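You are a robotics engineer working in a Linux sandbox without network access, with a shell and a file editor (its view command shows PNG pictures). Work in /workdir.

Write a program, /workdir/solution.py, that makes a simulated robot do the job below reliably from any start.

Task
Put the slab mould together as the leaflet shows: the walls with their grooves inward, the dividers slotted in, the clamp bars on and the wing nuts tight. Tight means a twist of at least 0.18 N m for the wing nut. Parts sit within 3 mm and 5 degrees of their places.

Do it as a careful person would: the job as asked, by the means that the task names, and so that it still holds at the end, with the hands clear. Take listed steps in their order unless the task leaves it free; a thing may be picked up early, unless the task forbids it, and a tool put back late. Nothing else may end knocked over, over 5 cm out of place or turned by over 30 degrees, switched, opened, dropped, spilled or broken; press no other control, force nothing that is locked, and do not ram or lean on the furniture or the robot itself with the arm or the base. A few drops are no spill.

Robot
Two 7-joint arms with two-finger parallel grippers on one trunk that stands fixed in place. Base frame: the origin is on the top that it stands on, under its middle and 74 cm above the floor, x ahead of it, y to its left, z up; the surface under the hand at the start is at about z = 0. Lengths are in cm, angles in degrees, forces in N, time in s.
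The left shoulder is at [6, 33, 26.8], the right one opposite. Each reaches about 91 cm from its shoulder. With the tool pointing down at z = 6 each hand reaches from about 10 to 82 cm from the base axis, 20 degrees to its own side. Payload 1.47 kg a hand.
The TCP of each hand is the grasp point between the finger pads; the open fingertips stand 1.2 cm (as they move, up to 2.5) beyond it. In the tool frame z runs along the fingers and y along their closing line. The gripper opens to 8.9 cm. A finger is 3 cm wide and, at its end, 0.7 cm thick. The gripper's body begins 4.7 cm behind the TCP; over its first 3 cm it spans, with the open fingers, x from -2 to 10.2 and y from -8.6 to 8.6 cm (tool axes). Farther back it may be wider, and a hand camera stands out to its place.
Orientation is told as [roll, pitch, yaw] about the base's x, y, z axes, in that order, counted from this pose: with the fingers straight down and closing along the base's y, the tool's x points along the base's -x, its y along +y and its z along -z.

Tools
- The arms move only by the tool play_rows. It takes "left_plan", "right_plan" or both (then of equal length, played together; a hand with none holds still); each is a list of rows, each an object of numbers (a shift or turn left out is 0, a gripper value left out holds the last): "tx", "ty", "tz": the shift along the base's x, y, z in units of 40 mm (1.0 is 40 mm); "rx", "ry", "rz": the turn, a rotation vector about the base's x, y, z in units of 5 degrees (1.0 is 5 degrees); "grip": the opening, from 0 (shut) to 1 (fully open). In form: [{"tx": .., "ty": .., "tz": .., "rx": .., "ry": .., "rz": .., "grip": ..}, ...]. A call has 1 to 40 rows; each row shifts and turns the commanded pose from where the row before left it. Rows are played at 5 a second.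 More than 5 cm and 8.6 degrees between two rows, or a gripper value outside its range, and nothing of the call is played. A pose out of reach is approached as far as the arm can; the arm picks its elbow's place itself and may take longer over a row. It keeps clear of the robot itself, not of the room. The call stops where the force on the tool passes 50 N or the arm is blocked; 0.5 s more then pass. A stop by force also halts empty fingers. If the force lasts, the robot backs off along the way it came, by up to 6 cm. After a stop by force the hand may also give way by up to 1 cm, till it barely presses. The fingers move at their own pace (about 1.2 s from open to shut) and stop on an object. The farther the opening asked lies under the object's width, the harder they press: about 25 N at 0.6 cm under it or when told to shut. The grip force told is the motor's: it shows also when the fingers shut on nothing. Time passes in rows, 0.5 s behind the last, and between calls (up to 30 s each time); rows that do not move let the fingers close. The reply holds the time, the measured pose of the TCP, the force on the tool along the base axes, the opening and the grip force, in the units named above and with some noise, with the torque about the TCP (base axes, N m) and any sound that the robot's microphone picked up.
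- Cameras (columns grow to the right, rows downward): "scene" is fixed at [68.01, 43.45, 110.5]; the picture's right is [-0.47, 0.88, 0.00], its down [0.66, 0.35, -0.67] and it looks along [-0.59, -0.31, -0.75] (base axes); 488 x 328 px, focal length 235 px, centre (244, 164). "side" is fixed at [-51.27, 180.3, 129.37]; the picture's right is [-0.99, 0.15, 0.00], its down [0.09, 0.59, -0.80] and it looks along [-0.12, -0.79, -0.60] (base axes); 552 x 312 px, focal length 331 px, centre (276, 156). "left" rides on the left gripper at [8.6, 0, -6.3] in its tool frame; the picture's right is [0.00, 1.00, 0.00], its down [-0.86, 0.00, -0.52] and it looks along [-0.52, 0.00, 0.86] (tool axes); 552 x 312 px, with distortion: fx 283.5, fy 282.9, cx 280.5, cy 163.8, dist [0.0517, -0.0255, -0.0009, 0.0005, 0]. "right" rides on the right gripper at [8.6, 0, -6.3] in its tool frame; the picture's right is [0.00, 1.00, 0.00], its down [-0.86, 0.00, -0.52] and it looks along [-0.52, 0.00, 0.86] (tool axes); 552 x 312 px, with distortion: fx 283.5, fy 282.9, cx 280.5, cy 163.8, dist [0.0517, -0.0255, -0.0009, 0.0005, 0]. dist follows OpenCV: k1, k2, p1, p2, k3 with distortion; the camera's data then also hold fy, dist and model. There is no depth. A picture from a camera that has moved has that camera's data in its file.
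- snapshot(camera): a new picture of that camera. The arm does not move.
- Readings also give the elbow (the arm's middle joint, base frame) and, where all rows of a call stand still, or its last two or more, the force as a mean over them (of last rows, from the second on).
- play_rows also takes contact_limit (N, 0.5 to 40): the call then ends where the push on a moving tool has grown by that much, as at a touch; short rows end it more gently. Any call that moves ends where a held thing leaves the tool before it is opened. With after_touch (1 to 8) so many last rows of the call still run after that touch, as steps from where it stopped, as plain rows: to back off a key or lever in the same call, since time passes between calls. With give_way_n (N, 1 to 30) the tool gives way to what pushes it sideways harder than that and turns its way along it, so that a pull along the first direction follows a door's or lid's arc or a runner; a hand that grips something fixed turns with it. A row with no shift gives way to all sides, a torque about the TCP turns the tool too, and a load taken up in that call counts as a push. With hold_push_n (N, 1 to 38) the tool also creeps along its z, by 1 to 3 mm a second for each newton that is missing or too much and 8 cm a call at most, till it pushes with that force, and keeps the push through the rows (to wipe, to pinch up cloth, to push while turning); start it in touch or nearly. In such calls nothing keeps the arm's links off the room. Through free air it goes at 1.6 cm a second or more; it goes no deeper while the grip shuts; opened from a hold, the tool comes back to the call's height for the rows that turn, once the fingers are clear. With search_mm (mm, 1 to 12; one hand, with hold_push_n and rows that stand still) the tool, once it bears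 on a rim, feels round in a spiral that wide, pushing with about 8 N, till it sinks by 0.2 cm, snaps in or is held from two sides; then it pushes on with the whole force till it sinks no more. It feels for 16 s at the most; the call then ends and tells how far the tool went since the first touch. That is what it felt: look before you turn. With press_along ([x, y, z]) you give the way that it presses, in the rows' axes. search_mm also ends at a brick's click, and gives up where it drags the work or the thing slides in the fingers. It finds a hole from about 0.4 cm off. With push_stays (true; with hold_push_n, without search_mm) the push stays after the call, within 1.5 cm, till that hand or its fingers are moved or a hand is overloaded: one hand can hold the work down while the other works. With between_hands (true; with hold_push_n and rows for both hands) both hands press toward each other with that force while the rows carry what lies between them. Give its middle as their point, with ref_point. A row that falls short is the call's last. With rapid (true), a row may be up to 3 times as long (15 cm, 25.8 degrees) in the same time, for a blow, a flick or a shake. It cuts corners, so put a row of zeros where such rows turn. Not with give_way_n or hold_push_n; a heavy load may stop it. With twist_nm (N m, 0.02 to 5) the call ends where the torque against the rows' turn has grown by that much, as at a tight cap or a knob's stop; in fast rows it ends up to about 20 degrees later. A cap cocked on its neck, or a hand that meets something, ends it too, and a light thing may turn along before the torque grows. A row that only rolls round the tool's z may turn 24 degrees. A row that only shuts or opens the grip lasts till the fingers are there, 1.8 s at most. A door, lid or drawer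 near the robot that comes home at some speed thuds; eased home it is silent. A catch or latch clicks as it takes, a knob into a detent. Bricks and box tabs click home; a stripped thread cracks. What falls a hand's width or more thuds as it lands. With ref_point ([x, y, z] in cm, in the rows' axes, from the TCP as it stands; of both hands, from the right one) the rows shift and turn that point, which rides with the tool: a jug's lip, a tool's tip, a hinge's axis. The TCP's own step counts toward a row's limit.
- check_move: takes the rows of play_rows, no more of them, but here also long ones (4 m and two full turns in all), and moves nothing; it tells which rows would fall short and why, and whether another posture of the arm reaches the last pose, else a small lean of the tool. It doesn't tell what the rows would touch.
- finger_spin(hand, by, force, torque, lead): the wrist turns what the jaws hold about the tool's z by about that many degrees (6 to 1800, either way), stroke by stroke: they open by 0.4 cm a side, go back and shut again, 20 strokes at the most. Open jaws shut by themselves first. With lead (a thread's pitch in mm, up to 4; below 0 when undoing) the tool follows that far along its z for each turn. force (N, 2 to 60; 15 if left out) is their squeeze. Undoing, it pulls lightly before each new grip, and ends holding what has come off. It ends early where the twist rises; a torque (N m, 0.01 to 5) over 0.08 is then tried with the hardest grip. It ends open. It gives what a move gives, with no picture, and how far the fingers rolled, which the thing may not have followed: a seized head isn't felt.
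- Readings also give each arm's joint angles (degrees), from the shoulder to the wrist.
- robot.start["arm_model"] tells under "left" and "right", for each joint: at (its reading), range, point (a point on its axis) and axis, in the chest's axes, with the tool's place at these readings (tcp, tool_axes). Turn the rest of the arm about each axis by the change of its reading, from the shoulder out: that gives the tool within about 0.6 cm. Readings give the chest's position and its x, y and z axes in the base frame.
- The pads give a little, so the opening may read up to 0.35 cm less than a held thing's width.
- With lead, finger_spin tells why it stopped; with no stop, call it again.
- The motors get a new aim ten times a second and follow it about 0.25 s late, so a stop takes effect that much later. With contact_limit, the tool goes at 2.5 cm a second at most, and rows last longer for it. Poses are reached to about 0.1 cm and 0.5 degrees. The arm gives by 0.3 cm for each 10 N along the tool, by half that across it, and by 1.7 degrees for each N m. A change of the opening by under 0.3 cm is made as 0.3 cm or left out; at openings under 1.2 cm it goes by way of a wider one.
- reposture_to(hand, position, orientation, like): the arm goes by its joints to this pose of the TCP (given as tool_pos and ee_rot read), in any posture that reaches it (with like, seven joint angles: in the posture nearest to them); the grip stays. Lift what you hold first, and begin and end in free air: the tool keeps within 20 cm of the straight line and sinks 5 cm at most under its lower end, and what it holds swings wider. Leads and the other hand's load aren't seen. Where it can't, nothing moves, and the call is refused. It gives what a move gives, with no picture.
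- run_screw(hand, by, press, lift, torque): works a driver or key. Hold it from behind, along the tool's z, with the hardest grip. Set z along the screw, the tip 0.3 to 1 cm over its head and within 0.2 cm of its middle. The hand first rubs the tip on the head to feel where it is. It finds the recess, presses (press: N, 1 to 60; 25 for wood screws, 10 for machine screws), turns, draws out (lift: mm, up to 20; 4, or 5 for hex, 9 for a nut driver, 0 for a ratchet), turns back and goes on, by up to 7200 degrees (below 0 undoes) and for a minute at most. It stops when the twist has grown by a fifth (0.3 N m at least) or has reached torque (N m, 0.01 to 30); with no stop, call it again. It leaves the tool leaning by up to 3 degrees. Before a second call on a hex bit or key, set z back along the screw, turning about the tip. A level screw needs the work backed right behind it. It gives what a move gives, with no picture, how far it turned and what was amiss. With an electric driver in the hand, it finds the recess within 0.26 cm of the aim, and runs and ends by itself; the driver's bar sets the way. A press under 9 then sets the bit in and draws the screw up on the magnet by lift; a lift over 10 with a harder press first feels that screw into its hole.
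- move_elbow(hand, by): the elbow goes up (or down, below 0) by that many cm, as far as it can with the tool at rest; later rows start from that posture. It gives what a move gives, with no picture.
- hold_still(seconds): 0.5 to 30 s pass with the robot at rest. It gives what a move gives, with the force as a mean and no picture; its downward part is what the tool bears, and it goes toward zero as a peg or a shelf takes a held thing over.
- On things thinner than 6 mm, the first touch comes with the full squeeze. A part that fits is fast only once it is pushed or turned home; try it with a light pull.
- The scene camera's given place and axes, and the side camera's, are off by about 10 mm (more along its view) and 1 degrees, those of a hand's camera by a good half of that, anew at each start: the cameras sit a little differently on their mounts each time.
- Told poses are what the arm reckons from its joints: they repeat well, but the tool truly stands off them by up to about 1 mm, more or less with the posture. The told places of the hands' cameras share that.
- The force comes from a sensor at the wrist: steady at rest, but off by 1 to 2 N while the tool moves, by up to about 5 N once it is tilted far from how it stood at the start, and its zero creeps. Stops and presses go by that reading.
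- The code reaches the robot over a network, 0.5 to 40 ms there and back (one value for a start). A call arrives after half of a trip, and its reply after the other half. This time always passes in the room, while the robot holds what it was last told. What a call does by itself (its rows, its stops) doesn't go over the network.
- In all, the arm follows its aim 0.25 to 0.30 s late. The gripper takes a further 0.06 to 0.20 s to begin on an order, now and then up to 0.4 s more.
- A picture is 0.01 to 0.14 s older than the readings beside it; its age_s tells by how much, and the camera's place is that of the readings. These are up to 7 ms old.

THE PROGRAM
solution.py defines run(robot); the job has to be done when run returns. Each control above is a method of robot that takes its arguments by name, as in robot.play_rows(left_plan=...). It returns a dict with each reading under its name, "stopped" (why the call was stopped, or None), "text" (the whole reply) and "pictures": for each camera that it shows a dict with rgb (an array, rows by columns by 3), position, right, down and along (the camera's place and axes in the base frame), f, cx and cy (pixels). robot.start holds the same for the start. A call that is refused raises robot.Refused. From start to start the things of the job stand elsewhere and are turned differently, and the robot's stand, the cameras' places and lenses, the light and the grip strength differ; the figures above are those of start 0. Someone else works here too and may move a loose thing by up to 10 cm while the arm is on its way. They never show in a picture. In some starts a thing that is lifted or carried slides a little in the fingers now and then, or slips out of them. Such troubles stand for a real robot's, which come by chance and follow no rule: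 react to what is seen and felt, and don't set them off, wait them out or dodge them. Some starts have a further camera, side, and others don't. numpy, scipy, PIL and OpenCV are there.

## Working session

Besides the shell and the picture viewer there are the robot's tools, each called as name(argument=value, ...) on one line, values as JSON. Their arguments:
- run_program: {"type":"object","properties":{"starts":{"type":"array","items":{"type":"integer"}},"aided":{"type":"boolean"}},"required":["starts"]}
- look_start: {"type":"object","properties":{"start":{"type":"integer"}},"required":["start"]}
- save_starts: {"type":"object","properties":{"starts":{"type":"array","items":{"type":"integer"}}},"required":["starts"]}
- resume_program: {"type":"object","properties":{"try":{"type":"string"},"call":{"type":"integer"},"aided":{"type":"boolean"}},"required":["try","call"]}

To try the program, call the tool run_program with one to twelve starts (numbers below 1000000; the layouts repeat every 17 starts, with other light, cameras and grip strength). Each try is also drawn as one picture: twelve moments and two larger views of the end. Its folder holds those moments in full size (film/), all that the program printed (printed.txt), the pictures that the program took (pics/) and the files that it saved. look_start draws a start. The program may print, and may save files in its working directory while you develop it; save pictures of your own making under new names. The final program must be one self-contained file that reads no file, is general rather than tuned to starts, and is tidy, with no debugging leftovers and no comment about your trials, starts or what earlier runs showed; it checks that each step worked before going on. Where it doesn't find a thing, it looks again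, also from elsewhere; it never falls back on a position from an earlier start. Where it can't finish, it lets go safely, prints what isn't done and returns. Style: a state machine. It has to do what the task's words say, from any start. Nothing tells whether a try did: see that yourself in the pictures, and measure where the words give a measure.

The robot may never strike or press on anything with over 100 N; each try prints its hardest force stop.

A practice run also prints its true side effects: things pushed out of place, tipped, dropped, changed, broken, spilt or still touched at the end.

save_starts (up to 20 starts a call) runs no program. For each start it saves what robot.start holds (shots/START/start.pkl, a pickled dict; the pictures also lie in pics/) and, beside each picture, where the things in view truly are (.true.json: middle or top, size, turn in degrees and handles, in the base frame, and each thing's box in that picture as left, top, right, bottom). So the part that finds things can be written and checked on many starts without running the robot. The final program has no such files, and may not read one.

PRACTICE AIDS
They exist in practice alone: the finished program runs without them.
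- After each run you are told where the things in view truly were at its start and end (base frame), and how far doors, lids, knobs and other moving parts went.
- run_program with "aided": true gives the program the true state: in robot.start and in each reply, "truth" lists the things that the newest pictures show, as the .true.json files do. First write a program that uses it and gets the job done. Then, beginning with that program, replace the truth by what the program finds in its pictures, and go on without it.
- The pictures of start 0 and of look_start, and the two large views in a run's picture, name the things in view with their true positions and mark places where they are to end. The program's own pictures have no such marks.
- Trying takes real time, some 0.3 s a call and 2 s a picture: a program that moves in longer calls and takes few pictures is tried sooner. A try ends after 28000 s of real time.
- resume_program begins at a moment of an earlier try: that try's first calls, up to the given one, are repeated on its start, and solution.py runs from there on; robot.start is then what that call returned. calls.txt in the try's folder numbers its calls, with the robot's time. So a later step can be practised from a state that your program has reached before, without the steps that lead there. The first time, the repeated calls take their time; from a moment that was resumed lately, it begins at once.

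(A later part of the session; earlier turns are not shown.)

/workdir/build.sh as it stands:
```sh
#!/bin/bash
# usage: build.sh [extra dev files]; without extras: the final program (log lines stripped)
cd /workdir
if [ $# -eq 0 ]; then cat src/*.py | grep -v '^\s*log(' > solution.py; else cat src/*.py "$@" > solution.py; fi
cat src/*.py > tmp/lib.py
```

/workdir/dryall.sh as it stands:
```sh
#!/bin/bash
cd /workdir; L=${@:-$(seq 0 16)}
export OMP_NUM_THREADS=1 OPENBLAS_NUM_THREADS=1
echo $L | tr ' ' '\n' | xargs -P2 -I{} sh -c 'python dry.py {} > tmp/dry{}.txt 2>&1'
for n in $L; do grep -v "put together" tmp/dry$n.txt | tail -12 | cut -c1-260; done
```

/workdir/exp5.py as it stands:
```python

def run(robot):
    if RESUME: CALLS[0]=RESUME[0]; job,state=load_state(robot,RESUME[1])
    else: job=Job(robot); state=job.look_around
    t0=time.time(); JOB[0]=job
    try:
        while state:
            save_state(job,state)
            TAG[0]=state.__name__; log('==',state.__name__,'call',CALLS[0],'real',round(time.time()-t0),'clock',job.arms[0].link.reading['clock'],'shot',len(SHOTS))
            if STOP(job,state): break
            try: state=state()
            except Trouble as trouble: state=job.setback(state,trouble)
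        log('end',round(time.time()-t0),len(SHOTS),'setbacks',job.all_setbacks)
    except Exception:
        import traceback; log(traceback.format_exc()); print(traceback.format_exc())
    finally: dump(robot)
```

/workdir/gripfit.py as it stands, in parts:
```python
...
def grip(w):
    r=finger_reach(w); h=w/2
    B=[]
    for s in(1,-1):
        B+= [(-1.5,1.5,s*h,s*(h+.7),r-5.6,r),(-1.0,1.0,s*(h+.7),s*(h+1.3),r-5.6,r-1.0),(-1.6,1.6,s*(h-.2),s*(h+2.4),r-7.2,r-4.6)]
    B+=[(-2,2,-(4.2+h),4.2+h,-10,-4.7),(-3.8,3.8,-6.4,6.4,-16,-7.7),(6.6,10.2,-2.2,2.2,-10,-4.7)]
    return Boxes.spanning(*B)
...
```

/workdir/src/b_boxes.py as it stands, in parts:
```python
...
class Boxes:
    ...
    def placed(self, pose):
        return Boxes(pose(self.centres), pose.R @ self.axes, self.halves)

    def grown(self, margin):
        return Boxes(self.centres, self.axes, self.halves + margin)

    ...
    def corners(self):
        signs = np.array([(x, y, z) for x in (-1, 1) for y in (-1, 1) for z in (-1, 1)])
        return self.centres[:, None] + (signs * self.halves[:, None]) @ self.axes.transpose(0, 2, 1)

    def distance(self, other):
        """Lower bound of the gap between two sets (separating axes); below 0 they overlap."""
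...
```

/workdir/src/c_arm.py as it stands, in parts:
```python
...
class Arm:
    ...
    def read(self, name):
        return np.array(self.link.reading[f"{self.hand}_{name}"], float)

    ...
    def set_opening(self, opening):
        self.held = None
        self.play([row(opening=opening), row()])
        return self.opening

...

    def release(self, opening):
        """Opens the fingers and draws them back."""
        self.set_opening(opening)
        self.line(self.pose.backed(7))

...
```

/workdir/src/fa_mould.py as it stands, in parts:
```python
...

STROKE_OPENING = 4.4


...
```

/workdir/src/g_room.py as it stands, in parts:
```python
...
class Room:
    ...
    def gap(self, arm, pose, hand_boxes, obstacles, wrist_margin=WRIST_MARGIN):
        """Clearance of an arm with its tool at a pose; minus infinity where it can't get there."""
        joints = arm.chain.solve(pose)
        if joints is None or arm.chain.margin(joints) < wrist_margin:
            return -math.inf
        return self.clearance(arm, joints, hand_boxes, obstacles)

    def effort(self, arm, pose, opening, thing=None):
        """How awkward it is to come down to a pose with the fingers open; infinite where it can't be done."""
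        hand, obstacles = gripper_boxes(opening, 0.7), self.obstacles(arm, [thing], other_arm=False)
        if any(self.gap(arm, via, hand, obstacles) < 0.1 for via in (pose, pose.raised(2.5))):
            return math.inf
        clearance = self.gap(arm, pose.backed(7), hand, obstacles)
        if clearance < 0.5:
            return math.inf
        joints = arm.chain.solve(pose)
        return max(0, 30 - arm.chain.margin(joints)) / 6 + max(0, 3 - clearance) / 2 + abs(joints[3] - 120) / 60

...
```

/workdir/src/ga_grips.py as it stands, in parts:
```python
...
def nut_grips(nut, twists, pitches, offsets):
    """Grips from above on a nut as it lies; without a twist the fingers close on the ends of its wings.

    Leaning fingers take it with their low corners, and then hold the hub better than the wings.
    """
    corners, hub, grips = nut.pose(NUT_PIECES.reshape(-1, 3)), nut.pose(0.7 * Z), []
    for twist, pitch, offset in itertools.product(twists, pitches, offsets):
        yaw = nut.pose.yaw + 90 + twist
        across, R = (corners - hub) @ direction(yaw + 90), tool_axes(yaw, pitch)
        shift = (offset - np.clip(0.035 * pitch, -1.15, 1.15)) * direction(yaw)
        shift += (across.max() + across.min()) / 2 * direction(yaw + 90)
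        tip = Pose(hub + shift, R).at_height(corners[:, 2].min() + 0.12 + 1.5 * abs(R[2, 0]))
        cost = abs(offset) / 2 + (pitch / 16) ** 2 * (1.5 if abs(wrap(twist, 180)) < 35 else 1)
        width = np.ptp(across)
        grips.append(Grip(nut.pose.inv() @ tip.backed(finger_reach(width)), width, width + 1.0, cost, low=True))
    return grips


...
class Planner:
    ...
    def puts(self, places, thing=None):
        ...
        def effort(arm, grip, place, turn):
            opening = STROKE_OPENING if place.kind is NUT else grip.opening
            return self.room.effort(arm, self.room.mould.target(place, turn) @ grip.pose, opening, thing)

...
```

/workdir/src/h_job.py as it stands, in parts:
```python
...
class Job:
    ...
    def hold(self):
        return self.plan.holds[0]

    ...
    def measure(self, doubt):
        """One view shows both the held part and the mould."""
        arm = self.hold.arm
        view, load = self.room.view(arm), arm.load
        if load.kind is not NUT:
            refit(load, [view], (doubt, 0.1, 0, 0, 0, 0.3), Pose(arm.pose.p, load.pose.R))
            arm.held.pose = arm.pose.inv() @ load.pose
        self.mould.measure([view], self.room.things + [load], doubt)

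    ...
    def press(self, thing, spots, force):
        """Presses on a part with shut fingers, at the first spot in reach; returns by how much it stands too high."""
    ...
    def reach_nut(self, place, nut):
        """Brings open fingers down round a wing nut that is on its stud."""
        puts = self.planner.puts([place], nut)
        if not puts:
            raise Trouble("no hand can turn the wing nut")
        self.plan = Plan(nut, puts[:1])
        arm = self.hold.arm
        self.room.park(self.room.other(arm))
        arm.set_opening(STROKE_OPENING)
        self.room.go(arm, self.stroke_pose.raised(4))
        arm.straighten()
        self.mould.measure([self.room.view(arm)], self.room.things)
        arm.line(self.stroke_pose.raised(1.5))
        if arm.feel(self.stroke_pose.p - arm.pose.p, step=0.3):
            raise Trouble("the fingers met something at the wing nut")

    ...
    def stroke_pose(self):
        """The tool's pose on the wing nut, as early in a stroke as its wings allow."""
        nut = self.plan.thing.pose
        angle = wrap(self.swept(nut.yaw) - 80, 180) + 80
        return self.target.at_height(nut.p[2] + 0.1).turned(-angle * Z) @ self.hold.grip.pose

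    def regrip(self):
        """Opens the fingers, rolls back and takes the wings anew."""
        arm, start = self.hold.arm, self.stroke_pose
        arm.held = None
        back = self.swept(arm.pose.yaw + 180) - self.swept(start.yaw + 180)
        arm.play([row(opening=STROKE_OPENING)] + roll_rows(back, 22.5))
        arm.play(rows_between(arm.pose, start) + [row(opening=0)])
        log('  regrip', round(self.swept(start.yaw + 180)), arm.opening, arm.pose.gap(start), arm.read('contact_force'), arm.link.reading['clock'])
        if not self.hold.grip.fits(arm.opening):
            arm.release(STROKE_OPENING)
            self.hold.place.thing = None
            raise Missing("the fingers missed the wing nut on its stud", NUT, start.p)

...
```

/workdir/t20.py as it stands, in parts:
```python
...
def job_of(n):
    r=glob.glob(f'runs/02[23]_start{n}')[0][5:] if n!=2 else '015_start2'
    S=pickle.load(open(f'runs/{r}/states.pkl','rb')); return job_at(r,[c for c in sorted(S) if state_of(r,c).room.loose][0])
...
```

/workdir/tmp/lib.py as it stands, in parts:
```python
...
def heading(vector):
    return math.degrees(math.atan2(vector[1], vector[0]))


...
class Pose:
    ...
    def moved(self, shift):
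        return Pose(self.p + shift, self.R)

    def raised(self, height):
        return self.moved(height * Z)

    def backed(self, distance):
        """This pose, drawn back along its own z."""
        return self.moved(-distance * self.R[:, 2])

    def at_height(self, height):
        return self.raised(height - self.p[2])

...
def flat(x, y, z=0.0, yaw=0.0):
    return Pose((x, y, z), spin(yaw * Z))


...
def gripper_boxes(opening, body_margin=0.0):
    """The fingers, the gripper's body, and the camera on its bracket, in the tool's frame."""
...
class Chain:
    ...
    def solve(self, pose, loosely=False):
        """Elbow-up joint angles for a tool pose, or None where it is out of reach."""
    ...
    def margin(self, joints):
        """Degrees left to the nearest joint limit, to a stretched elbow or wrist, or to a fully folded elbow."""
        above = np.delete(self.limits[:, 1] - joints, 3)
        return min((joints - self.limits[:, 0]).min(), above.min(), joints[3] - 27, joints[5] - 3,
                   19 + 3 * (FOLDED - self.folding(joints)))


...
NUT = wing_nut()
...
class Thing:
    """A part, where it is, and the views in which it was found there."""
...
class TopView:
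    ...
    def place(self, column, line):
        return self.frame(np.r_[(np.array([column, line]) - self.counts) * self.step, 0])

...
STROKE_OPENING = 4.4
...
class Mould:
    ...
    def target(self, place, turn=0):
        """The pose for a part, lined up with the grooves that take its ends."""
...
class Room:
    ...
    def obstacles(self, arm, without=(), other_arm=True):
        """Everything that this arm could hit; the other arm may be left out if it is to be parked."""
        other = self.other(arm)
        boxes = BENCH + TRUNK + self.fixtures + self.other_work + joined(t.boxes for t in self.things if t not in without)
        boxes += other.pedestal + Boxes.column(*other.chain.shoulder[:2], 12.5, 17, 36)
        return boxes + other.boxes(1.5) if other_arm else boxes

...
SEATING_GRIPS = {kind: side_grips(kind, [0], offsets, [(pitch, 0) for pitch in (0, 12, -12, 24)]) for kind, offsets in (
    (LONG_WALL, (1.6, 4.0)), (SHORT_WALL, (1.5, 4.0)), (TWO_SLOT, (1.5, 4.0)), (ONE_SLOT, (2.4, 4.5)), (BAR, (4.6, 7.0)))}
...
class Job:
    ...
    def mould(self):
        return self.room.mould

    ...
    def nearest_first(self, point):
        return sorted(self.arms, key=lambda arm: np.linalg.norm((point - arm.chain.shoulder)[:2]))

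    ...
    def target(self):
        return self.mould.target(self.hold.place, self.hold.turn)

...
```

```bash
cd /workdir && cat > t29.py <<'E'
from t20 import *
job=job_of(13); room=job.room; base=job.mould.base; base.pose=base.pose.moved(4*X)
for p in job.mould.places:
    puts=job.planner.puts([p]); print(p.kind.name,job.mould.target(p).p,[(h.arm.hand,round(h.cost,1)) for h in puts[:2]])
    if not puts:
        t=job.mould.target(p); arm=job.nearest_first(t.p)[0]
        obs=room.obstacles(arm,[],False); hand=gripper_boxes(STROKE_OPENING,.7)
        az=heading(t.p-arm.chain.shoulder)
        for up in (0,7):
            line=[]
            for roll in range(30,331,30):
                pose=(flat(*t.p,az+roll)@SEATING_GRIPS[NUT][0].pose).raised(up)
                j=arm.chain.solve(pose,True); h=hand.placed(pose)
                line.append('%d:m%.0f h%.1f p%.1f'%(roll,arm.chain.margin(j),h.distance(obs),h.distance(arm.stem.grown(.4))))
            print('  up',up,' | '.join(line))
E
python t29.py
```

```text
long wall [25.236 28.008  2.031] [('left', np.float64(3.7)), ('left', np.float64(3.7))]
long wall [42.834 27.735  2.031] [('left', np.float64(0.5)), ('left', np.float64(0.6))]
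short wall [34.175 36.87   2.031] [('left', np.float64(0.9)), ('left', np.float64(1.7))]
short wall [33.896 18.872  2.031] [('right', np.float64(0.3)), ('right', np.float64(0.4))]
two-slot divider [34.035 27.871  2.631] [('left', np.float64(0.9)), ('left', np.float64(0.9))]
one-slot divider [34.08  30.741  2.631] [('left', np.float64(0.9)), ('left', np.float64(0.9))]
one-slot divider [33.991 25.001  2.631] [('right', np.float64(0.7)), ('right', np.float64(0.7))]
clamp bar [34.175 36.87   7.031] [('left', np.float64(0.6)), ('left', np.float64(0.6))]
clamp bar [33.896 18.872  7.031] [('right', np.float64(0.3)), ('right', np.float64(0.3))]
wing nut [23.176 37.041  8.231] [('left', np.float64(3.1)), ('left', np.float64(3.1))]
wing nut [45.174 36.699  8.231] [('left', np.float64(1.6)), ('left', np.float64(1.6))]
wing nut [22.897 19.043  8.231] [('left', np.float64(0.9)), ('left', np.float64(0.9))]
wing nut [44.894 18.701  8.231] []
  up 0 30:m25 h1.8 p20.2 | 60:m41 h1.8 p20.5 | 90:m41 h1.8 p25.6 | 120:m41 h1.8 p21.7 | 150:m41 h1.8 p24.0 | 180:m41 h1.2 p29.1 | 210:m41 h1.0 p25.2 | 240:m41 h1.8 p20.5 | 270:m41 h1.8 p25.6 | 300:m41 h1.8 p21.7 | 330:m25 h1.8 p19.1
  up 7 30:m25 h6.1 p20.2 | 60:m53 h4.2 p22.0 | 90:m53 h3.3 p27.2 | 120:m53 h3.4 p22.9 | 150:m53 h2.4 p25.5 | 180:m53 h0.6 p29.9 | 210:m53 h0.4 p26.4 | 240:m53 h1.8 p22.0 | 270:m53 h3.3 p27.2 | 300:m53 h3.4 p22.9 | 330:m25 h4.0 p19.1
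```

```bash
cd /workdir && python - <<'E'
p='src/g_room.py'; s=open(p).read()
s=s.replace("def effort(self, arm, pose, opening, thing=None):","def effort(self, arm, pose, opening, thing=None, approach=7):")
s=s.replace("clearance = self.gap(arm, pose.backed(7), hand, obstacles)","clearance = self.gap(arm, pose.backed(approach), hand, obstacles)")
open(p,'w').write(s)
p='src/ga_grips.py'; s=open(p).read()
s=s.replace('''            opening = STROKE_OPENING if place.kind is NUT else grip.opening
            return self.room.effort(arm, self.room.mould.target(place, turn) @ grip.pose, opening, thing)''','''            opening, approach = (STROKE_OPENING, STROKE_LIFT) if place.kind is NUT else (grip.opening, 7)
            return self.room.effort(arm, self.room.mould.target(place, turn) @ grip.pose, opening, thing, approach)''')
s=s.replace("at_height(corners[:, 2].min() + 0.12 + 1.5","at_height(max(corners[:, 2].min(), -0.1) + 0.12 + 1.5")
open(p,'w').write(s)
p='src/fa_mould.py'; s=open(p).read()
s=s.replace("STROKE_OPENING = 4.4\n","STROKE_OPENING, STROKE_LIFT = 4.4, 4.0\n")
open(p,'w').write(s)
p='src/c_arm.py'; s=open(p).read()
s=s.replace('''    def release(self, opening):
        """Opens the fingers and draws them back."""
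        self.set_opening(opening)
        self.line(self.pose.backed(7))''','''    def release(self, opening, distance=7):
        """Opens the fingers and draws them back."""
        self.set_opening(opening)
        self.line(self.pose.backed(distance))''')
open(p,'w').write(s)
p='src/h_job.py'; s=open(p).read()
s=s.replace("arm.release(STROKE_OPENING)","arm.release(STROKE_OPENING, STROKE_LIFT)")
s=s.replace("self.stroke_pose.raised(4)","self.stroke_pose.raised(STROKE_LIFT)")
s=s.replace('''        arm = self.hold.arm
        arm.set_opening(STROKE_OPENING)
        arm.line(arm.pose.raised(3))
        return self.press(Thing(NUT, self.target), [0], 3)''','''        self.hold.arm.release(STROKE_OPENING, 3)
        return self.press(Thing(NUT, self.target), [0], 3)''')
open(p,'w').write(s)
E
./build.sh devlog.py exp5.py; ./dryall.sh 13 6 8 3 16 14 10 11
```

```text
   SLOW choose 28
023_start13 slide[ 4.  -0.1  0. ] lon:l1 lon:l4 sho:l1 sho:l1 two:r1 one:r1 one:l1 cla:r0 cla:rl8 win:lr2 win:l*2 win:rl1 win:l*6 win:rl2 win:l*1 win:rl4 rows 4378 cpu 111
022_start6 lon:r0 lon:r1 sho:r0 sho:l0 two:l0 one:l0 one:l0 cla:r0 cla:r0 win:rl4 win:rl2 win:lr2 win:l*7 win:lr1 rows 3870 cpu 42
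022_start8 lon:r0 lon:r1 sho:r1 sho:r1 two:l0 one:r1 one:r1 cla:r0 cla:r1 win:rl1 win:lr4 win:l*6 win:rl0 win:l*4 win:lr6 rows 4317 cpu 56
022_start3 lon:r0 lon:r1 sho:r0 sho:l0 two:l0 one:l0 one:l0 cla:r0 cla:r0 win:lr3 win:lr2 win:l*4 win:lr1 win:l*1 win:lr1 rows 4129 cpu 57
   NOT FOUND one-slot divider
023_start16 lon:r1 lon:r7 sho:l1 sho:r1 two:r1 one:r1 cla:r1 cla:rlr6 win:lr2 win:r*3 win:lr1 win:r*5 win:lr2 win:l*1 win:lr3 rows 4136 cpu 57
023_start14 lon:r0 lon:l1 sho:l0 sho:l1 two:l1 one:l0 one:l1 cla:l0 cla:l1 win:lr2 win:lr2 win:l*2 win:lr1 win:l*6 win:rl2 rows 4089 cpu 44
023_start10 lon:r0 lon:r1 sho:r0 sho:r1 two:l0 one:r1 one:r1 cla:r0 cla:r1 win:rl1 win:lr3 win:r*2 win:rl1 win:l*4 win:lr5 rows 4147 cpu 58
023_start11 lon:r1 lon:r2 sho:l0 sho:r1 two:r1 one:r1 one:r1 cla:r0 cla:r1 win:lr6 win:r*1 win:lr2 win:l*1 win:lr1 win:l*2 win:lr5 rows 4048 cpu 61
```

```bash
cd /workdir && df -h . | tail -1; du -sh runs; cat > stop.py <<'E'

_T0=time.time()
def STOP(job,state): return time.time()-_T0>3600 or job.all_setbacks>12
E
./build.sh devlog.py stop.py exp5.py; python -c "import ast;ast.parse(open('solution.py').read())"
```

```text
/dev/vda        252G  2.8G   79G   4% /
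1.3G	runs
```

run_program(starts=[17,18,19,20,21,22,23,24,25,28,30,33], aided=true)

```text
start 17: the program ran to its end; ended at 2672 s after 1523 calls; force stops 0; side effects: none; picture: runs/028_start17/film.png
truly, at the start (base frame, cm): slab mould base middle [28.8, -4.2, 4.7], turned 179.0 degrees; long wall middle [35.9, 20.0, 3.3], turned -180.0 degrees; short wall middle [35.9, 30.0, 3.3], turned -180.0 degrees; one-slot divider middle [35.9, -23.9, 3.0], turned -180.0 degrees; clamp bar middle [32.9, -32.4, 1.4], turned -180.0 degrees; long wall middle [35.9, 15.0, 3.3], turned -180.0 degrees; short wall middle [35.9, 25.0, 3.3], turned -180.0 degrees; one-slot divider middle [35.9, -27.6, 3.0], turned -180.0 degrees; clamp bar middle [32.9, -37.6, 1.4], turned -180.0 degrees; two-slot divider middle [35.9, -20.2, 3.0], turned -180.0 degrees; wing nut middle [8.0, 6.3, 0.6], turned 53.0 degrees; wing nut middle [45.4, 34.6, 0.6], turned 52.0 degrees; wing nut middle [44.7, 7.8, 0.6], turned -144.0 degrees; wing nut middle [36.7, 36.7, 0.6], turned 69.0 degrees; parts holder middle [32.9, 22.5, 1.0], turned -90.0 degrees; leaflet middle [58.6, -2.1, 13.3], turned -90.0 degrees
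truly, at the end (base frame, cm): slab mould base middle [28.6, -4.3, 4.7], turned 179.0 degrees; long wall middle [28.5, -13.1, 4.5], turned -1.0 degrees; short wall middle [19.6, -4.1, 4.5], turned -91.0 degrees; one-slot divider middle [31.5, -4.3, 4.8], turned 89.0 degrees; clamp bar middle [19.6, -4.0, 7.6], turned -91.0 degrees; long wall middle [28.8, 4.5, 4.5], turned 179.0 degrees; short wall middle [37.7, -4.5, 4.5], turned 89.0 degrees; one-slot divider middle [25.7, -4.2, 4.8], turned 89.0 degrees; clamp bar middle [37.6, -4.5, 7.6], turned -91.0 degrees; two-slot divider middle [28.7, -4.3, 4.8], turned -1.0 degrees; wing nut middle [37.4, -15.5, 9.2], turned -167.0 degrees; green cake slice middle [23.4, -58.4, 3.1], turned -90.0 degrees; pink cake slice middle [23.4, -48.6, 3.1], turned 90.0 degrees; cake stand middle [29.4, -77.0, 2.6], turned -90.0 degrees; pink cake slice middle [33.1, -58.4, 3.1], turned -90.0 degrees; green cake slice middle [33.1, -48.6, 3.1], turned 90.0 degrees
truly, parts that move: window sash turns from 0 (shut) to 80 (open) degrees: 0 at the start, 0 to 0 on the way, 0 at the end
Setback: the wing nut slipped out of the left hand.
The mould is put together.

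start 18: the program ran to its end; ended at 609 s after 326 calls; force stops 0; side effects: none; picture: runs/028_start18/film.png
truly, at the start (base frame, cm): slab mould base middle [60.2, -35.3, 4.7], turned -42.0 degrees; long wall middle [46.6, -17.0, 3.3], turned -135.0 degrees; short wall middle [39.5, -10.0, 3.3], turned -135.0 degrees; one-slot divider middle [72.7, -54.4, 3.0], turned -135.0 degrees; clamp bar middle [76.6, -62.6, 1.4], turned -135.0 degrees; long wall middle [50.1, -20.6, 3.3], turned -135.0 degrees; short wall middle [43.1, -13.5, 3.3], turned -135.0 degrees; one-slot divider middle [75.3, -57.0, 3.0], turned -135.0 degrees; clamp bar middle [80.3, -66.2, 1.4], turned -135.0 degrees; two-slot divider middle [70.0, -51.8, 3.0], turned -135.0 degrees; wing nut middle [42.8, -50.1, 0.6], turned 129.0 degrees; wing nut middle [42.5, 2.5, 0.6], turned -164.0 degrees; parts holder middle [42.7, -17.4, 1.0], turned -45.0 degrees; leaflet middle [78.0, -15.5, 13.3], turned -46.0 degrees
truly, at the end (base frame, cm): slab mould base middle [60.2, -35.3, 4.7], turned -42.0 degrees; long wall middle [66.2, -28.8, 4.5], turned 138.0 degrees; short wall middle [39.3, -10.4, 3.3], turned -135.0 degrees; one-slot divider middle [72.7, -54.4, 3.0], turned -135.0 degrees; clamp bar middle [76.6, -62.6, 1.4], turned -135.0 degrees; long wall middle [54.3, -41.8, 4.5], turned -43.0 degrees; short wall middle [53.6, -29.2, 4.5], turned -132.0 degrees; one-slot divider middle [75.3, -57.0, 3.0], turned -135.0 degrees; clamp bar middle [80.3, -66.2, 1.4], turned -135.0 degrees; two-slot divider middle [70.0, -51.8, 3.0], turned -135.0 degrees; wing nut middle [42.8, -50.1, 0.6], turned 129.0 degrees; wing nut middle [27.1, -38.5, 0.6], turned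 160.0 degrees; wing nut middle [42.5, 2.5, 0.6], turned -164.0 degrees; wing nut middle [31.3, -9.3, 0.6], turned 39.0 degrees
Setback: the short wall did not meet the mould.
Setback: the short wall did not meet the mould.
Setback: the short wall did not meet the mould.
Setback: the short wall did not meet the mould.
Setback: the short wall did not meet the mould.
Setback: the short wall did not meet the mould.
Setback: the short wall did not meet the mould.
Setback: the short wall did not meet the mould.
Setback: the short wall did not meet the mould.
Not done: short wall, two-slot divider, one-slot divider, one-slot divider, clamp bar, clamp bar, wing nut, wing nut, wing nut, wing nut, tightening the wing nuts.

start 19: the program ran to its end; ended at 947 s after 471 calls; force stops 0; side effects: none; picture: runs/028_start19/film.png
truly, at the start (base frame, cm): slab mould base middle [29.5, -2.4, 4.7], turned -85.0 degrees; long wall middle [35.9, 20.0, 3.3], turned 180.0 degrees; short wall middle [35.9, 30.0, 3.3], turned 180.0 degrees; one-slot divider middle [34.3, -24.2, 3.0], turned -178.0 degrees; clamp bar middle [31.7, -32.9, 1.4], turned -178.0 degrees; long wall middle [35.9, 15.0, 3.3], turned 180.0 degrees; short wall middle [35.9, 25.0, 3.3], turned 180.0 degrees; one-slot divider middle [34.5, -27.9, 3.0], turned -178.0 degrees; clamp bar middle [31.9, -38.1, 1.4], turned -178.0 degrees; two-slot divider middle [34.2, -20.5, 3.0], turned -178.0 degrees; wing nut middle [43.5, 36.3, 0.6], turned 83.0 degrees; leaflet middle [58.8, -5.4, 13.3], turned -89.0 degrees; parts holder middle [32.9, 22.5, 1.0], turned -90.0 degrees; parts holder middle [31.5, -29.7, 1.0], turned -88.0 degrees; soap blackberry middle [42.4, -46.0, 1.4],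 turned -90.0 degrees
truly, at the end (base frame, cm): slab mould base middle [29.5, -2.4, 4.7], turned -85.0 degrees; long wall middle [20.7, -3.2, 4.5], turned -85.0 degrees; short wall middle [35.5, 29.9, 3.3], turned 180.0 degrees; one-slot divider middle [34.3, -24.2, 3.0], turned -178.0 degrees; clamp bar middle [31.7, -32.9, 1.4], turned -178.0 degrees; long wall middle [38.2, -1.6, 4.5], turned 95.0 degrees; short wall middle [30.3, -11.3, 4.5], turned -175.0 degrees; one-slot divider middle [34.5, -27.9, 3.0], turned -178.0 degrees; clamp bar middle [31.9, -38.1, 1.4], turned -178.0 degrees; two-slot divider middle [34.2, -20.5, 3.0], turned -178.0 degrees; wing nut middle [43.5, 36.3, 0.6], turned 83.0 degrees; green cake slice middle [23.4, -58.4, 3.1], turned -90.0 degrees; pink cake slice middle [23.4, -48.6, 3.1], turned 90.0 degrees; cake stand middle [29.4, -77.0, 2.6], turned -90.0 degrees; pink cake slice middle [33.1, -58.4, 3.1], turned -90.0 degrees; green cake slice middle [33.1, -48.6, 3.1], turned 90.0 degrees
Setback: the short wall slipped out of the right hand.
Setback: the short wall slipped out of the right hand.
Setback: the short wall did not meet the mould.
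Setback: the short wall did not meet the mould.
Setback: the short wall did not meet the mould.
Setback: the short wall did not meet the mould.
Setback: the short wall did not meet the mould.
Setback: the short wall did not meet the mould.
Setback: the short wall did not meet the mould.
Setback: the short wall did not meet the mould.
Setback: the short wall did not meet the mould.
Not done: short wall, two-slot divider, one-slot divider, one-slot divider, clamp bar, clamp bar, wing nut, wing nut, wing nut, wing nut, tightening the wing nuts.

start 20: the program ran to its end; ended at 2860 s after 1724 calls; force stops 0; side effects: none; picture: runs/028_start20/film.png
truly, at the start (base frame, cm): slab mould base middle [34.5, -3.4, 4.7], turned -86.0 degrees; long wall middle [35.9, 20.0, 3.3], turned -180.0 degrees; short wall middle [35.9, 30.0, 3.3], turned -180.0 degrees; one-slot divider middle [35.9, -23.9, 3.0], turned -180.0 degrees; clamp bar middle [32.9, -32.4, 1.4], turned -180.0 degrees; long wall middle [35.9, 15.0, 3.3], turned -180.0 degrees; short wall middle [35.9, 25.0, 3.3], turned -180.0 degrees; one-slot divider middle [35.9, -27.6, 3.0], turned -180.0 degrees; clamp bar middle [30.6, -38.4, 1.4], turned 11.0 degrees; two-slot divider middle [35.9, -20.2, 3.0], turned -180.0 degrees; wing nut middle [33.1, 38.6, 0.6], turned 176.0 degrees; wing nut middle [55.4, 30.9, 0.6], turned 36.0 degrees; parts holder middle [32.9, -29.2, 1.0], turned -90.0 degrees; leaflet middle [59.4, -3.0, 13.3], turned -90.0 degrees; parts holder middle [32.9, 22.5, 1.0], turned -90.0 degrees; soap blackberry middle [42.4, -46.0, 1.4], turned -90.0 degrees
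truly, at the end (base frame, cm): slab mould base middle [34.4, -3.6, 4.7], turned -86.0 degrees; long wall middle [25.6, -4.2, 4.5], turned -86.0 degrees; short wall middle [35.0, -12.5, 4.5], turned 4.0 degrees; one-slot divider middle [34.6, -6.4, 4.8], turned -176.0 degrees; clamp bar middle [33.9, 5.5, 7.6], turned -176.0 degrees; long wall middle [43.2, -3.0, 4.5], turned 94.0 degrees; short wall middle [33.9, 5.4, 4.5], turned -176.0 degrees; one-slot divider middle [34.3, -0.7, 4.8], turned -176.0 degrees; clamp bar middle [35.0, -12.5, 7.6], turned 4.0 degrees; two-slot divider middle [34.4, -3.6, 4.8], turned -87.0 degrees; wing nut middle [44.8, 6.1, 9.2], turned -168.0 degrees; wing nut middle [45.9, -11.9, 9.2], turned -113.0 degrees; green cake slice middle [23.4, -58.4, 3.1], turned -90.0 degrees; pink cake slice middle [23.4, -48.6, 3.1], turned 90.0 degrees; cake stand middle [29.4, -77.0, 2.6], turned -90.0 degrees; pink cake slice middle [33.1, -58.4, 3.1], turned -90.0 degrees
Setback: the clamp bar is not where it was.
The mould is put together.

start 21: the program ran to its end; ended at 832 s after 425 calls; force stops 1, the hardest at 50 N; side effects: none; picture: runs/028_start21/film.png
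truly, at the start (base frame, cm): slab mould base middle [30.4, -13.5, 4.7], turned -90.0 degrees; long wall middle [31.6, 11.1, 3.3], turned 178.0 degrees; short wall middle [31.9, 21.1, 3.3], turned 178.0 degrees; one-slot divider middle [30.9, -33.9, 3.0], turned 180.0 degrees; clamp bar middle [27.9, -42.4, 1.4], turned -180.0 degrees; long wall middle [31.4, 6.1, 3.3], turned 178.0 degrees; short wall middle [31.7, 16.1, 3.3], turned 178.0 degrees; one-slot divider middle [30.9, -37.6, 3.0], turned 180.0 degrees; clamp bar middle [27.9, -47.6, 1.4], turned -180.0 degrees; two-slot divider middle [30.9, -30.2, 3.0], turned 180.0 degrees; leaflet middle [54.4, -13.0, 13.3], turned -90.0 degrees; parts holder middle [28.7, 13.7, 1.0], turned -92.0 degrees; parts holder middle [27.9, -39.2, 1.0], turned -90.0 degrees; green cake slice middle [28.1, -58.6, 3.1], turned 90.0 degrees; cake parts tray middle [27.9, -63.5, 0.6], turned -90.0 degrees; pink cake slice middle [18.4, -58.6, 3.1], turned 90.0 degrees
truly, at the end (base frame, cm): slab mould base middle [30.4, -13.5, 4.7], turned -90.0 degrees; long wall middle [39.2, -13.5, 4.5], turned 90.0 degrees; short wall middle [30.4, -22.5, 4.5], turned 0.0 degrees; one-slot divider middle [30.9, -33.9, 3.0], turned 180.0 degrees; clamp bar middle [27.9, -42.4, 1.4], turned -180.0 degrees; long wall middle [21.6, -13.5, 4.5], turned -90.0 degrees; short wall middle [30.5, -4.5, 4.5], turned 180.0 degrees; one-slot divider middle [30.9, -37.6, 3.0], turned 180.0 degrees; clamp bar middle [27.9, -47.6, 1.4], turned -180.0 degrees; two-slot divider middle [30.9, -30.2, 3.0], turned 180.0 degrees; wing nut middle [1.1, 10.3, 0.6], turned 179.0 degrees; wing nut middle [7.8, 11.6, 0.6], turned -3.0 degrees; wing nut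 middle [18.8, 19.4, 1.4], turned -132.0 degrees; pink cake slice middle [18.4, -58.6, 3.1], turned 90.0 degrees; green cake slice middle [18.4, -68.4, 3.1], turned -90.0 degrees; green cake slice middle [28.1, -58.6, 3.1], turned 90.0 degrees
Setback: the right hand did not arrive: stopped in row 1 (right hand): the force on the tool passed its limit at 50 N (the readings are from after the stop); the commanded pose is now the measured one.
Setback: the right hand did not arrive: it fell short.
Setback: the short wall is not where it was.
Setback: the right hand did not arrive: it fell short.
Setback: the right hand did not arrive: it fell short.
Setback: the right hand did not arrive: it fell short.
Setback: the right hand did not arrive: it fell short.
Setback: the right hand did not arrive: it fell short.
Setback: the right hand did not arrive: it fell short.
Not done: short wall, two-slot divider, one-slot divider, one-slot divider, clamp bar, clamp bar, wing nut, wing nut, wing nut, wing nut, tightening the wing nuts.

start 22: the program ran to its end; ended at 649 s after 349 calls; force stops 0; side effects: none; picture: runs/028_start22/film.png
truly, at the start (base frame, cm): slab mould base middle [31.6, -14.0, 4.7], turned -89.0 degrees; long wall middle [34.9, 8.3, 3.3], turned 179.0 degrees; short wall middle [35.1, 18.3, 3.3], turned 179.0 degrees; one-slot divider middle [35.1, -34.0, 3.0], turned 180.0 degrees; clamp bar middle [41.3, -42.2, 1.4], turned -6.0 degrees; long wall middle [34.8, 3.3, 3.3], turned 179.0 degrees; short wall middle [35.0, 13.3, 3.3], turned 179.0 degrees; one-slot divider middle [35.1, -37.7, 3.0], turned 180.0 degrees; clamp bar middle [37.3, -48.4, 1.4], turned -174.0 degrees; two-slot divider middle [35.1, -30.3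, 3.0], turned 180.0 degrees; wing nut middle [39.1, 25.6, 0.6], turned -40.0 degrees; leaflet middle [58.6, -9.7, 13.3], turned -87.0 degrees; parts holder middle [32.0, 10.9, 1.0], turned -91.0 degrees; soap blackberry middle [42.4, -56.0, 1.4], turned -90.0 degrees; green cake slice middle [33.1, -58.6, 3.1], turned 90.0 degrees; soap blackberry middle [42.4, -61.0, 1.4], turned -90.0 degrees
truly, at the end (base frame, cm): slab mould base middle [31.6, -14.0, 4.7], turned -89.0 degrees; long wall middle [40.4, -13.8, 4.5], turned 91.0 degrees; short wall middle [34.9, 18.3, 3.3], turned 179.0 degrees; one-slot divider middle [35.1, -34.0, 3.0], turned 180.0 degrees; clamp bar middle [41.3, -42.2, 1.4], turned -6.0 degrees; long wall middle [22.8, -14.2, 4.5], turned -89.0 degrees; short wall middle [31.4, -5.0, 4.5], turned -179.0 degrees; one-slot divider middle [35.1, -37.7, 3.0], turned 180.0 degrees; clamp bar middle [37.3, -48.4, 1.4], turned -174.0 degrees; two-slot divider middle [35.1, -30.3, 3.0], turned 180.0 degrees; wing nut middle [39.1, 25.6, 0.6], turned -40.0 degrees; wing nut middle [6.2, 13.0, 0.6], turned 176.0 degrees; wing nut middle [12.5, 15.7, 0.6], turned 53.0 degrees; wing nut middle [13.9, -4.1, 0.6], turned -79.0 degrees; green cake slice middle [23.4, -68.4, 3.1], turned -90.0 degrees; pink cake slice middle [23.4, -58.6, 3.1], turned 90.0 degrees
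Setback: the short wall did not meet the mould.
Setback: the short wall did not meet the mould.
Setback: the short wall did not meet the mould.
Setback: the short wall did not meet the mould.
Setback: the short wall did not meet the mould.
Setback: the short wall did not meet the mould.
Setback: the short wall did not meet the mould.
Setback: the short wall did not meet the mould.
Setback: the short wall did not meet the mould.
Not done: short wall, two-slot divider, one-slot divider, one-slot divider, clamp bar, clamp bar, wing nut, wing nut, wing nut, wing nut, tightening the wing nuts.

start 23: the program ran to its end; ended at 2517 s after 1487 calls; force stops 0; side effects: none; picture: runs/028_start23/film.png
truly, at the start (base frame, cm): slab mould base middle [32.9, -3.0, 4.7], turned -93.0 degrees; long wall middle [35.9, 20.0, 3.3], turned -180.0 degrees; short wall middle [35.9, 30.0, 3.3], turned -180.0 degrees; one-slot divider middle [35.8, -25.0, 3.0], turned -180.0 degrees; clamp bar middle [32.8, -33.6, 1.4], turned -180.0 degrees; long wall middle [35.9, 15.0, 3.3], turned -180.0 degrees; short wall middle [35.9, 25.0, 3.3], turned -180.0 degrees; one-slot divider middle [35.8, -28.7, 3.0], turned -180.0 degrees; clamp bar middle [32.8, -38.8, 1.4], turned -180.0 degrees; two-slot divider middle [35.8, -21.3, 3.0], turned -180.0 degrees; wing nut middle [14.7, 26.5, 0.6], turned 65.0 degrees; wing nut middle [32.4, 35.3, 0.6], turned 44.0 degrees; wing nut middle [15.0, 8.4, 0.6], turned 93.0 degrees; wing nut middle [12.2, -7.1, 0.6], turned 72.0 degrees; leaflet middle [59.5, -3.0, 13.3], turned -89.0 degrees; parts holder middle [32.9, 22.5, 1.0], turned -90.0 degrees
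truly, at the end (base frame, cm): slab mould base middle [32.8, -3.0, 4.7], turned -92.0 degrees; long wall middle [24.1, -2.8, 4.5], turned -92.0 degrees; short wall middle [32.6, -12.1, 4.5], turned -2.0 degrees; one-slot divider middle [32.8, -6.0, 4.8], turned 178.0 degrees; clamp bar middle [32.6, -12.0, 7.6], turned 178.0 degrees; long wall middle [41.7, -3.4, 4.5], turned 88.0 degrees; short wall middle [33.2, 6.0, 4.5], turned 178.0 degrees; one-slot divider middle [33.0, -0.3, 4.8], turned 178.0 degrees; clamp bar middle [33.2, 6.0, 7.6], turned 178.0 degrees; two-slot divider middle [32.9, -3.1, 4.8], turned -92.0 degrees; wing nut middle [22.1, 6.3, 9.2], turned -12.0 degrees; wing nut middle [44.1, 5.6, 9.2], turned 165.0 degrees; green cake slice middle [23.4, -58.4, 3.1], turned -90.0 degrees; pink cake slice middle [23.4, -48.6, 3.1], turned 90.0 degrees; cake stand middle [29.4, -77.0, 2.6], turned -90.0 degrees; pink cake slice middle [33.1, -58.4, 3.1], turned -90.0 degrees
Setback: the clamp bar is not where it was.
Setback: the wing nut slipped out of the right hand.
The mould is put together.

start 24: the program ran to its end; ended at 3078 s after 1702 calls; force stops 0; side effects: none; picture: runs/028_start24/film.png
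truly, at the start (base frame, cm): slab mould base middle [30.1, -33.4, 4.7], turned -90.0 degrees; long wall middle [35.9, -10.0, 3.3], turned -180.0 degrees; short wall middle [35.9, 0.0, 3.3], turned -180.0 degrees; one-slot divider middle [34.9, -54.7, 3.0], turned 179.0 degrees; clamp bar middle [31.8, -63.2, 1.4], turned 179.0 degrees; long wall middle [35.9, -15.0, 3.3], turned -180.0 degrees; short wall middle [35.9, -5.0, 3.3], turned -180.0 degrees; one-slot divider middle [34.9, -58.4, 3.0], turned 179.0 degrees; clamp bar middle [38.4, -70.0, 1.5], turned 12.0 degrees; two-slot divider middle [35.0, -51.0, 3.0], turned 179.0 degrees; wing nut middle [41.4, 3.7, 0.9], turned -180.0 degrees; parts holder middle [32.9, -7.5, 1.0], turned -90.0 degrees; pink cake slice middle [23.4, -78.6, 3.1], turned 90.0 degrees; green cake slice middle [23.4, -88.4, 3.1], turned -90.0 degrees; leaflet middle [59.6, -30.5, 13.3], turned -91.0 degrees; green cake slice middle [33.1, -78.6, 3.1], turned 90.0 degrees
truly, at the end (base frame, cm): slab mould base middle [33.3, -33.5, 4.7], turned -90.0 degrees; long wall middle [42.2, -33.5, 4.5], turned 90.0 degrees; short wall middle [33.4, -42.6, 4.5], turned 0.0 degrees; one-slot divider middle [33.4, -30.6, 4.8], turned 180.0 degrees; clamp bar middle [33.4, -42.5, 7.6], turned 180.0 degrees; long wall middle [24.5, -33.5, 4.5], turned -90.0 degrees; short wall middle [33.4, -24.5, 4.5], turned 180.0 degrees; one-slot divider middle [33.4, -36.4, 4.8], turned 180.0 degrees; clamp bar middle [33.4, -24.5, 7.6], turned 0.0 degrees; two-slot divider middle [33.4, -33.5, 4.8], turned -90.0 degrees; wing nut middle [22.3, -24.5, 9.2], turned -134.0 degrees; wing nut middle [22.3, -42.5, 9.2], turned 170.0 degrees; wing nut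 middle [44.3, -24.5, 9.2], turned -164.0 degrees; wing nut middle [44.3, -42.5, 9.2], turned -141.0 degrees; pink cake slice middle [23.4, -78.6, 3.1], turned 90.0 degrees; parts holder middle [31.9, -60.0, 1.0], turned -91.0 degrees
Setback: the right hand did not arrive: it fell short.
Setback: the fingers missed the wing nut.
Setback: the fingers missed the wing nut.
Setback: the fingers missed the wing nut.
The mould is put together.

start 25: the program ran to its end; ended at 554 s after 279 calls; force stops 0; side effects: none; picture: runs/028_start25/film.png
truly, at the start (base frame, cm): slab mould base middle [29.5, -13.7, 4.7], turned -89.0 degrees; long wall middle [35.2, 9.0, 3.3], turned -176.0 degrees; short wall middle [34.5, 19.0, 3.3], turned -176.0 degrees; one-slot divider middle [36.5, -33.8, 3.0], turned 178.0 degrees; clamp bar middle [33.2, -42.2, 1.4], turned 178.0 degrees; long wall middle [35.5, 4.0, 3.3], turned -176.0 degrees; short wall middle [34.8, 14.0, 3.3], turned -176.0 degrees; one-slot divider middle [36.4, -37.5, 3.0], turned 178.0 degrees; clamp bar middle [33.0, -47.4, 1.4], turned 178.0 degrees; two-slot divider middle [36.7, -30.1, 3.0], turned 178.0 degrees; parts holder middle [33.3, -39.0, 1.0], turned -92.0 degrees; leaflet middle [59.8, -14.7, 13.3], turned -91.0 degrees; parts holder middle [32.0, 11.3, 1.0], turned -86.0 degrees; soap blackberry middle [42.4, -56.0, 1.4], turned -90.0 degrees; green cake slice middle [33.1, -58.6, 3.1], turned 90.0 degrees; soap blackberry middle [42.4, -61.0, 1.4], turned -90.0 degrees
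truly, at the end (base frame, cm): slab mould base middle [29.5, -13.7, 4.7], turned -89.0 degrees; long wall middle [38.3, -13.5, 4.5], turned 90.0 degrees; short wall middle [34.5, 19.0, 3.3], turned -176.0 degrees; one-slot divider middle [36.5, -33.8, 3.0], turned 178.0 degrees; clamp bar middle [33.2, -42.2, 1.4], turned 178.0 degrees; long wall middle [20.7, -13.7, 4.5], turned -89.0 degrees; short wall middle [35.1, 14.0, 3.3], turned -177.0 degrees; one-slot divider middle [36.4, -37.5, 3.0], turned 178.0 degrees; clamp bar middle [33.0, -47.4, 1.4], turned 178.0 degrees; two-slot divider middle [36.7, -30.1, 3.0], turned 178.0 degrees; wing nut middle [5.5, 13.1, 0.6], turned 38.0 degrees; wing nut middle [22.1, 19.6, 1.4], turned -52.0 degrees; wing nut middle [31.6, 27.3, 0.6], turned -30.0 degrees; wing nut middle [15.0, 25.5, 0.6], turned 48.0 degrees; green cake slice middle [23.4, -68.4, 3.1], turned -90.0 degrees; pink cake slice middle [23.4, -58.6, 3.1], turned 90.0 degrees
Setback: the short wall did not meet the mould.
Setback: the short wall did not meet the mould.
Setback: the short wall did not meet the mould.
Setback: the short wall did not meet the mould.
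Setback: the short wall did not meet the mould.
Setback: the short wall did not meet the mould.
Setback: the short wall did not meet the mould.
Setback: the short wall did not meet the mould.
Setback: the short wall did not meet the mould.
Not done: short wall, short wall, two-slot divider, one-slot divider, one-slot divider, clamp bar, clamp bar, wing nut, wing nut, wing nut, wing nut, tightening the wing nuts.

start 28: the program ran to its end; ended at 3474 s after 2093 calls; force stops 0; side effects: none; picture: runs/028_start28/film.png
truly, at the start (base frame, cm): slab mould base middle [32.8, -21.9, 4.7], turned -88.0 degrees; long wall middle [35.9, 0.0, 3.3], turned 180.0 degrees; short wall middle [35.9, 10.0, 3.3], turned 180.0 degrees; one-slot divider middle [34.4, -43.9, 3.0], turned 180.0 degrees; clamp bar middle [31.4, -52.4, 1.4], turned 180.0 degrees; long wall middle [35.9, -5.0, 3.3], turned 180.0 degrees; short wall middle [35.9, 5.0, 3.3], turned 180.0 degrees; one-slot divider middle [34.4, -47.6, 3.0], turned 180.0 degrees; clamp bar middle [31.4, -57.6, 1.4], turned 180.0 degrees; two-slot divider middle [34.4, -40.2, 3.0], turned 180.0 degrees; parts holder middle [32.9, 2.5, 1.0], turned -90.0 degrees; leaflet middle [59.4, -23.0, 13.3], turned -90.0 degrees; parts holder middle [31.4, -49.2, 1.0], turned -90.0 degrees; green cake slice middle [33.1, -68.6, 3.1], turned 90.0 degrees; soap blackberry middle [42.4, -66.0, 1.4], turned -90.0 degrees; pink cake slice middle [23.4, -68.6, 3.1], turned 90.0 degrees
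truly, at the end (base frame, cm): slab mould base middle [32.7, -21.8, 4.7], turned -88.0 degrees; long wall middle [41.6, -21.6, 4.5], turned 92.0 degrees; short wall middle [33.1, -30.9, 4.5], turned 2.0 degrees; one-slot divider middle [32.8, -24.7, 4.8], turned -178.0 degrees; clamp bar middle [33.1, -30.7, 7.6], turned -178.0 degrees; long wall middle [24.0, -22.1, 4.5], turned -89.0 degrees; short wall middle [32.6, -12.8, 4.5], turned -178.0 degrees; one-slot divider middle [32.7, -19.0, 4.8], turned -178.0 degrees; clamp bar middle [32.6, -12.8, 7.6], turned -178.0 degrees; two-slot divider middle [32.8, -21.8, 4.8], turned 92.0 degrees; wing nut middle [43.5, -12.5, 9.2], turned -43.0 degrees; wing nut middle [21.5, -13.1, 9.2], turned -39.0 degrees; wing nut middle [22.0, -31.1, 9.3], turned 30.0 degrees; wing nut middle [44.0, -30.5, 9.2], turned -80.0 degrees; leaflet middle [59.4, -23.0, 13.3], turned -90.0 degrees; parts holder middle [32.9, 2.5, 1.0], turned -90.0 degrees
Setback: the two-slot divider is not where it was.
Setback: the one-slot divider is not where it was.
Setback: the clamp bar did not go in.
Setback: the clamp bar did not go in.
Setback: the clamp bar did not go in.
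Setback: the wing nut did not come free.
Setback: the fingers met something at the wing nut.

start 30: the program ran to its end; ended at 666 s after 350 calls; force stops 0; side effects: none; picture: runs/028_start30/film.png
truly, at the start (base frame, cm): slab mould base middle [30.0, 27.8, 4.7], turned -91.0 degrees; long wall middle [35.9, 50.0, 3.3], turned 180.0 degrees; short wall middle [35.9, 60.0, 3.3], turned 180.0 degrees; one-slot divider middle [35.9, 6.1, 3.0], turned -180.0 degrees; clamp bar middle [32.9, -2.4, 1.4], turned -180.0 degrees; long wall middle [35.9, 45.0, 3.3], turned 180.0 degrees; short wall middle [35.9, 55.0, 3.3], turned 180.0 degrees; one-slot divider middle [35.9, 2.4, 3.0], turned -180.0 degrees; clamp bar middle [26.5, -10.7, 1.6], turned -167.0 degrees; two-slot divider middle [35.9, 9.8, 3.0], turned -180.0 degrees; wing nut middle [19.3, 66.6, 0.6], turned 4.0 degrees; wing nut middle [20.7, 44.2, 1.4], turned 32.0 degrees; wing nut middle [22.9, 60.9, 1.4], turned -6.0 degrees; wing nut middle [2.7, 45.0, 0.6], turned -163.0 degrees; parts holder middle [32.9, 0.8, 1.0], turned -90.0 degrees; leaflet middle [58.6, 30.3, 13.3], turned -91.0 degrees
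truly, at the end (base frame, cm): slab mould base middle [33.8, 27.8, 4.7], turned -90.0 degrees; long wall middle [42.6, 27.7, 4.5], turned 90.0 degrees; short wall middle [33.8, 36.8, 4.5], turned 180.0 degrees; one-slot divider middle [35.9, 6.1, 3.0], turned -180.0 degrees; clamp bar middle [32.9, -2.4, 1.4], turned -180.0 degrees; long wall middle [25.0, 27.8, 4.5], turned -91.0 degrees; short wall middle [35.2, 55.0, 3.3], turned -180.0 degrees; one-slot divider middle [35.9, 2.4, 3.0], turned -180.0 degrees; clamp bar middle [26.5, -10.7, 1.6], turned -167.0 degrees; two-slot divider middle [35.9, 9.8, 3.0], turned -180.0 degrees; wing nut middle [20.7, 44.2, 1.4], turned 32.0 degrees; cake stand middle [29.4, -47.0, 2.6], turned -90.0 degrees; parts holder middle [32.9, 52.5, 1.0], turned -90.0 degrees
Setback: the short wall did not meet the mould.
Setback: the short wall did not meet the mould.
Setback: the short wall did not meet the mould.
Setback: the short wall did not meet the mould.
Setback: the short wall did not meet the mould.
Setback: the short wall did not meet the mould.
Setback: the short wall did not meet the mould.
Setback: the short wall did not meet the mould.
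Setback: the short wall did not meet the mould.
Not done: short wall, two-slot divider, one-slot divider, one-slot divider, clamp bar, clamp bar, wing nut, wing nut, wing nut, wing nut, tightening the wing nuts.

start 33: the program ran to its end; ended at 2301 s after 1565 calls; force stops 0; side effects: none; picture: runs/028_start33/film.png
truly, at the start (base frame, cm): slab mould base middle [33.4, -32.1, 4.7], turned -92.0 degrees; long wall middle [35.9, -10.0, 3.3], turned -180.0 degrees; short wall middle [35.9, 0.0, 3.3], turned -180.0 degrees; one-slot divider middle [36.9, -53.8, 3.0], turned -180.0 degrees; clamp bar middle [33.9, -62.4, 1.4], turned -180.0 degrees; long wall middle [35.9, -15.0, 3.3], turned -180.0 degrees; short wall middle [35.9, -5.0, 3.3], turned -180.0 degrees; one-slot divider middle [36.9, -57.5, 3.0], turned -180.0 degrees; clamp bar middle [43.4, -69.7, 1.4], turned 178.0 degrees; two-slot divider middle [36.9, -50.1, 3.0], turned -180.0 degrees; parts holder middle [32.9, -7.5, 1.0], turned -90.0 degrees; leaflet middle [59.4, -33.0, 13.3], turned -90.0 degrees; parts holder middle [33.9, -59.1, 1.0], turned -90.0 degrees
truly, at the end (base frame, cm): slab mould base middle [33.4, -32.1, 4.7], turned -92.0 degrees; long wall middle [42.2, -32.6, 4.5], turned 88.0 degrees; short wall middle [33.1, -41.2, 4.5], turned -2.0 degrees; one-slot divider middle [33.4, -35.1, 4.8], turned 177.0 degrees; clamp bar middle [33.9, -23.1, 7.6], turned 178.0 degrees; long wall middle [24.6, -31.8, 4.5], turned -92.0 degrees; short wall middle [33.7, -23.2, 4.5], turned 178.0 degrees; one-slot divider middle [33.5, -29.4, 4.8], turned 178.0 degrees; clamp bar middle [43.1, -69.6, 1.4], turned 179.0 degrees; two-slot divider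 middle [33.5, -32.2, 4.8], turned 88.0 degrees; wing nut middle [11.0, -18.0, 0.6], turned 83.0 degrees; pink cake slice middle [23.4, -78.6, 3.1], turned 90.0 degrees; green cake slice middle [33.1, -78.6, 3.1], turned 90.0 degrees; green cake slice middle [23.4, -88.4, 3.1], turned -90.0 degrees; parts holder middle [33.9, -59.1, 1.0], turned -90.0 degrees
Setback: the one-slot divider did not go in.
Setback: the clamp bar did not go in.
Setback: the clamp bar did not go in.
Setback: the clamp bar did not go in.
Setback: the clamp bar did not go in.
Setback: the clamp bar did not go in.
Setback: the clamp bar did not go in.
Setback: the clamp bar did not go in.
Setback: the clamp bar did not go in.
Setback: the clamp bar did not go in.
Not done: clamp bar, wing nut, wing nut, wing nut, wing nut, tightening the wing nuts.
```

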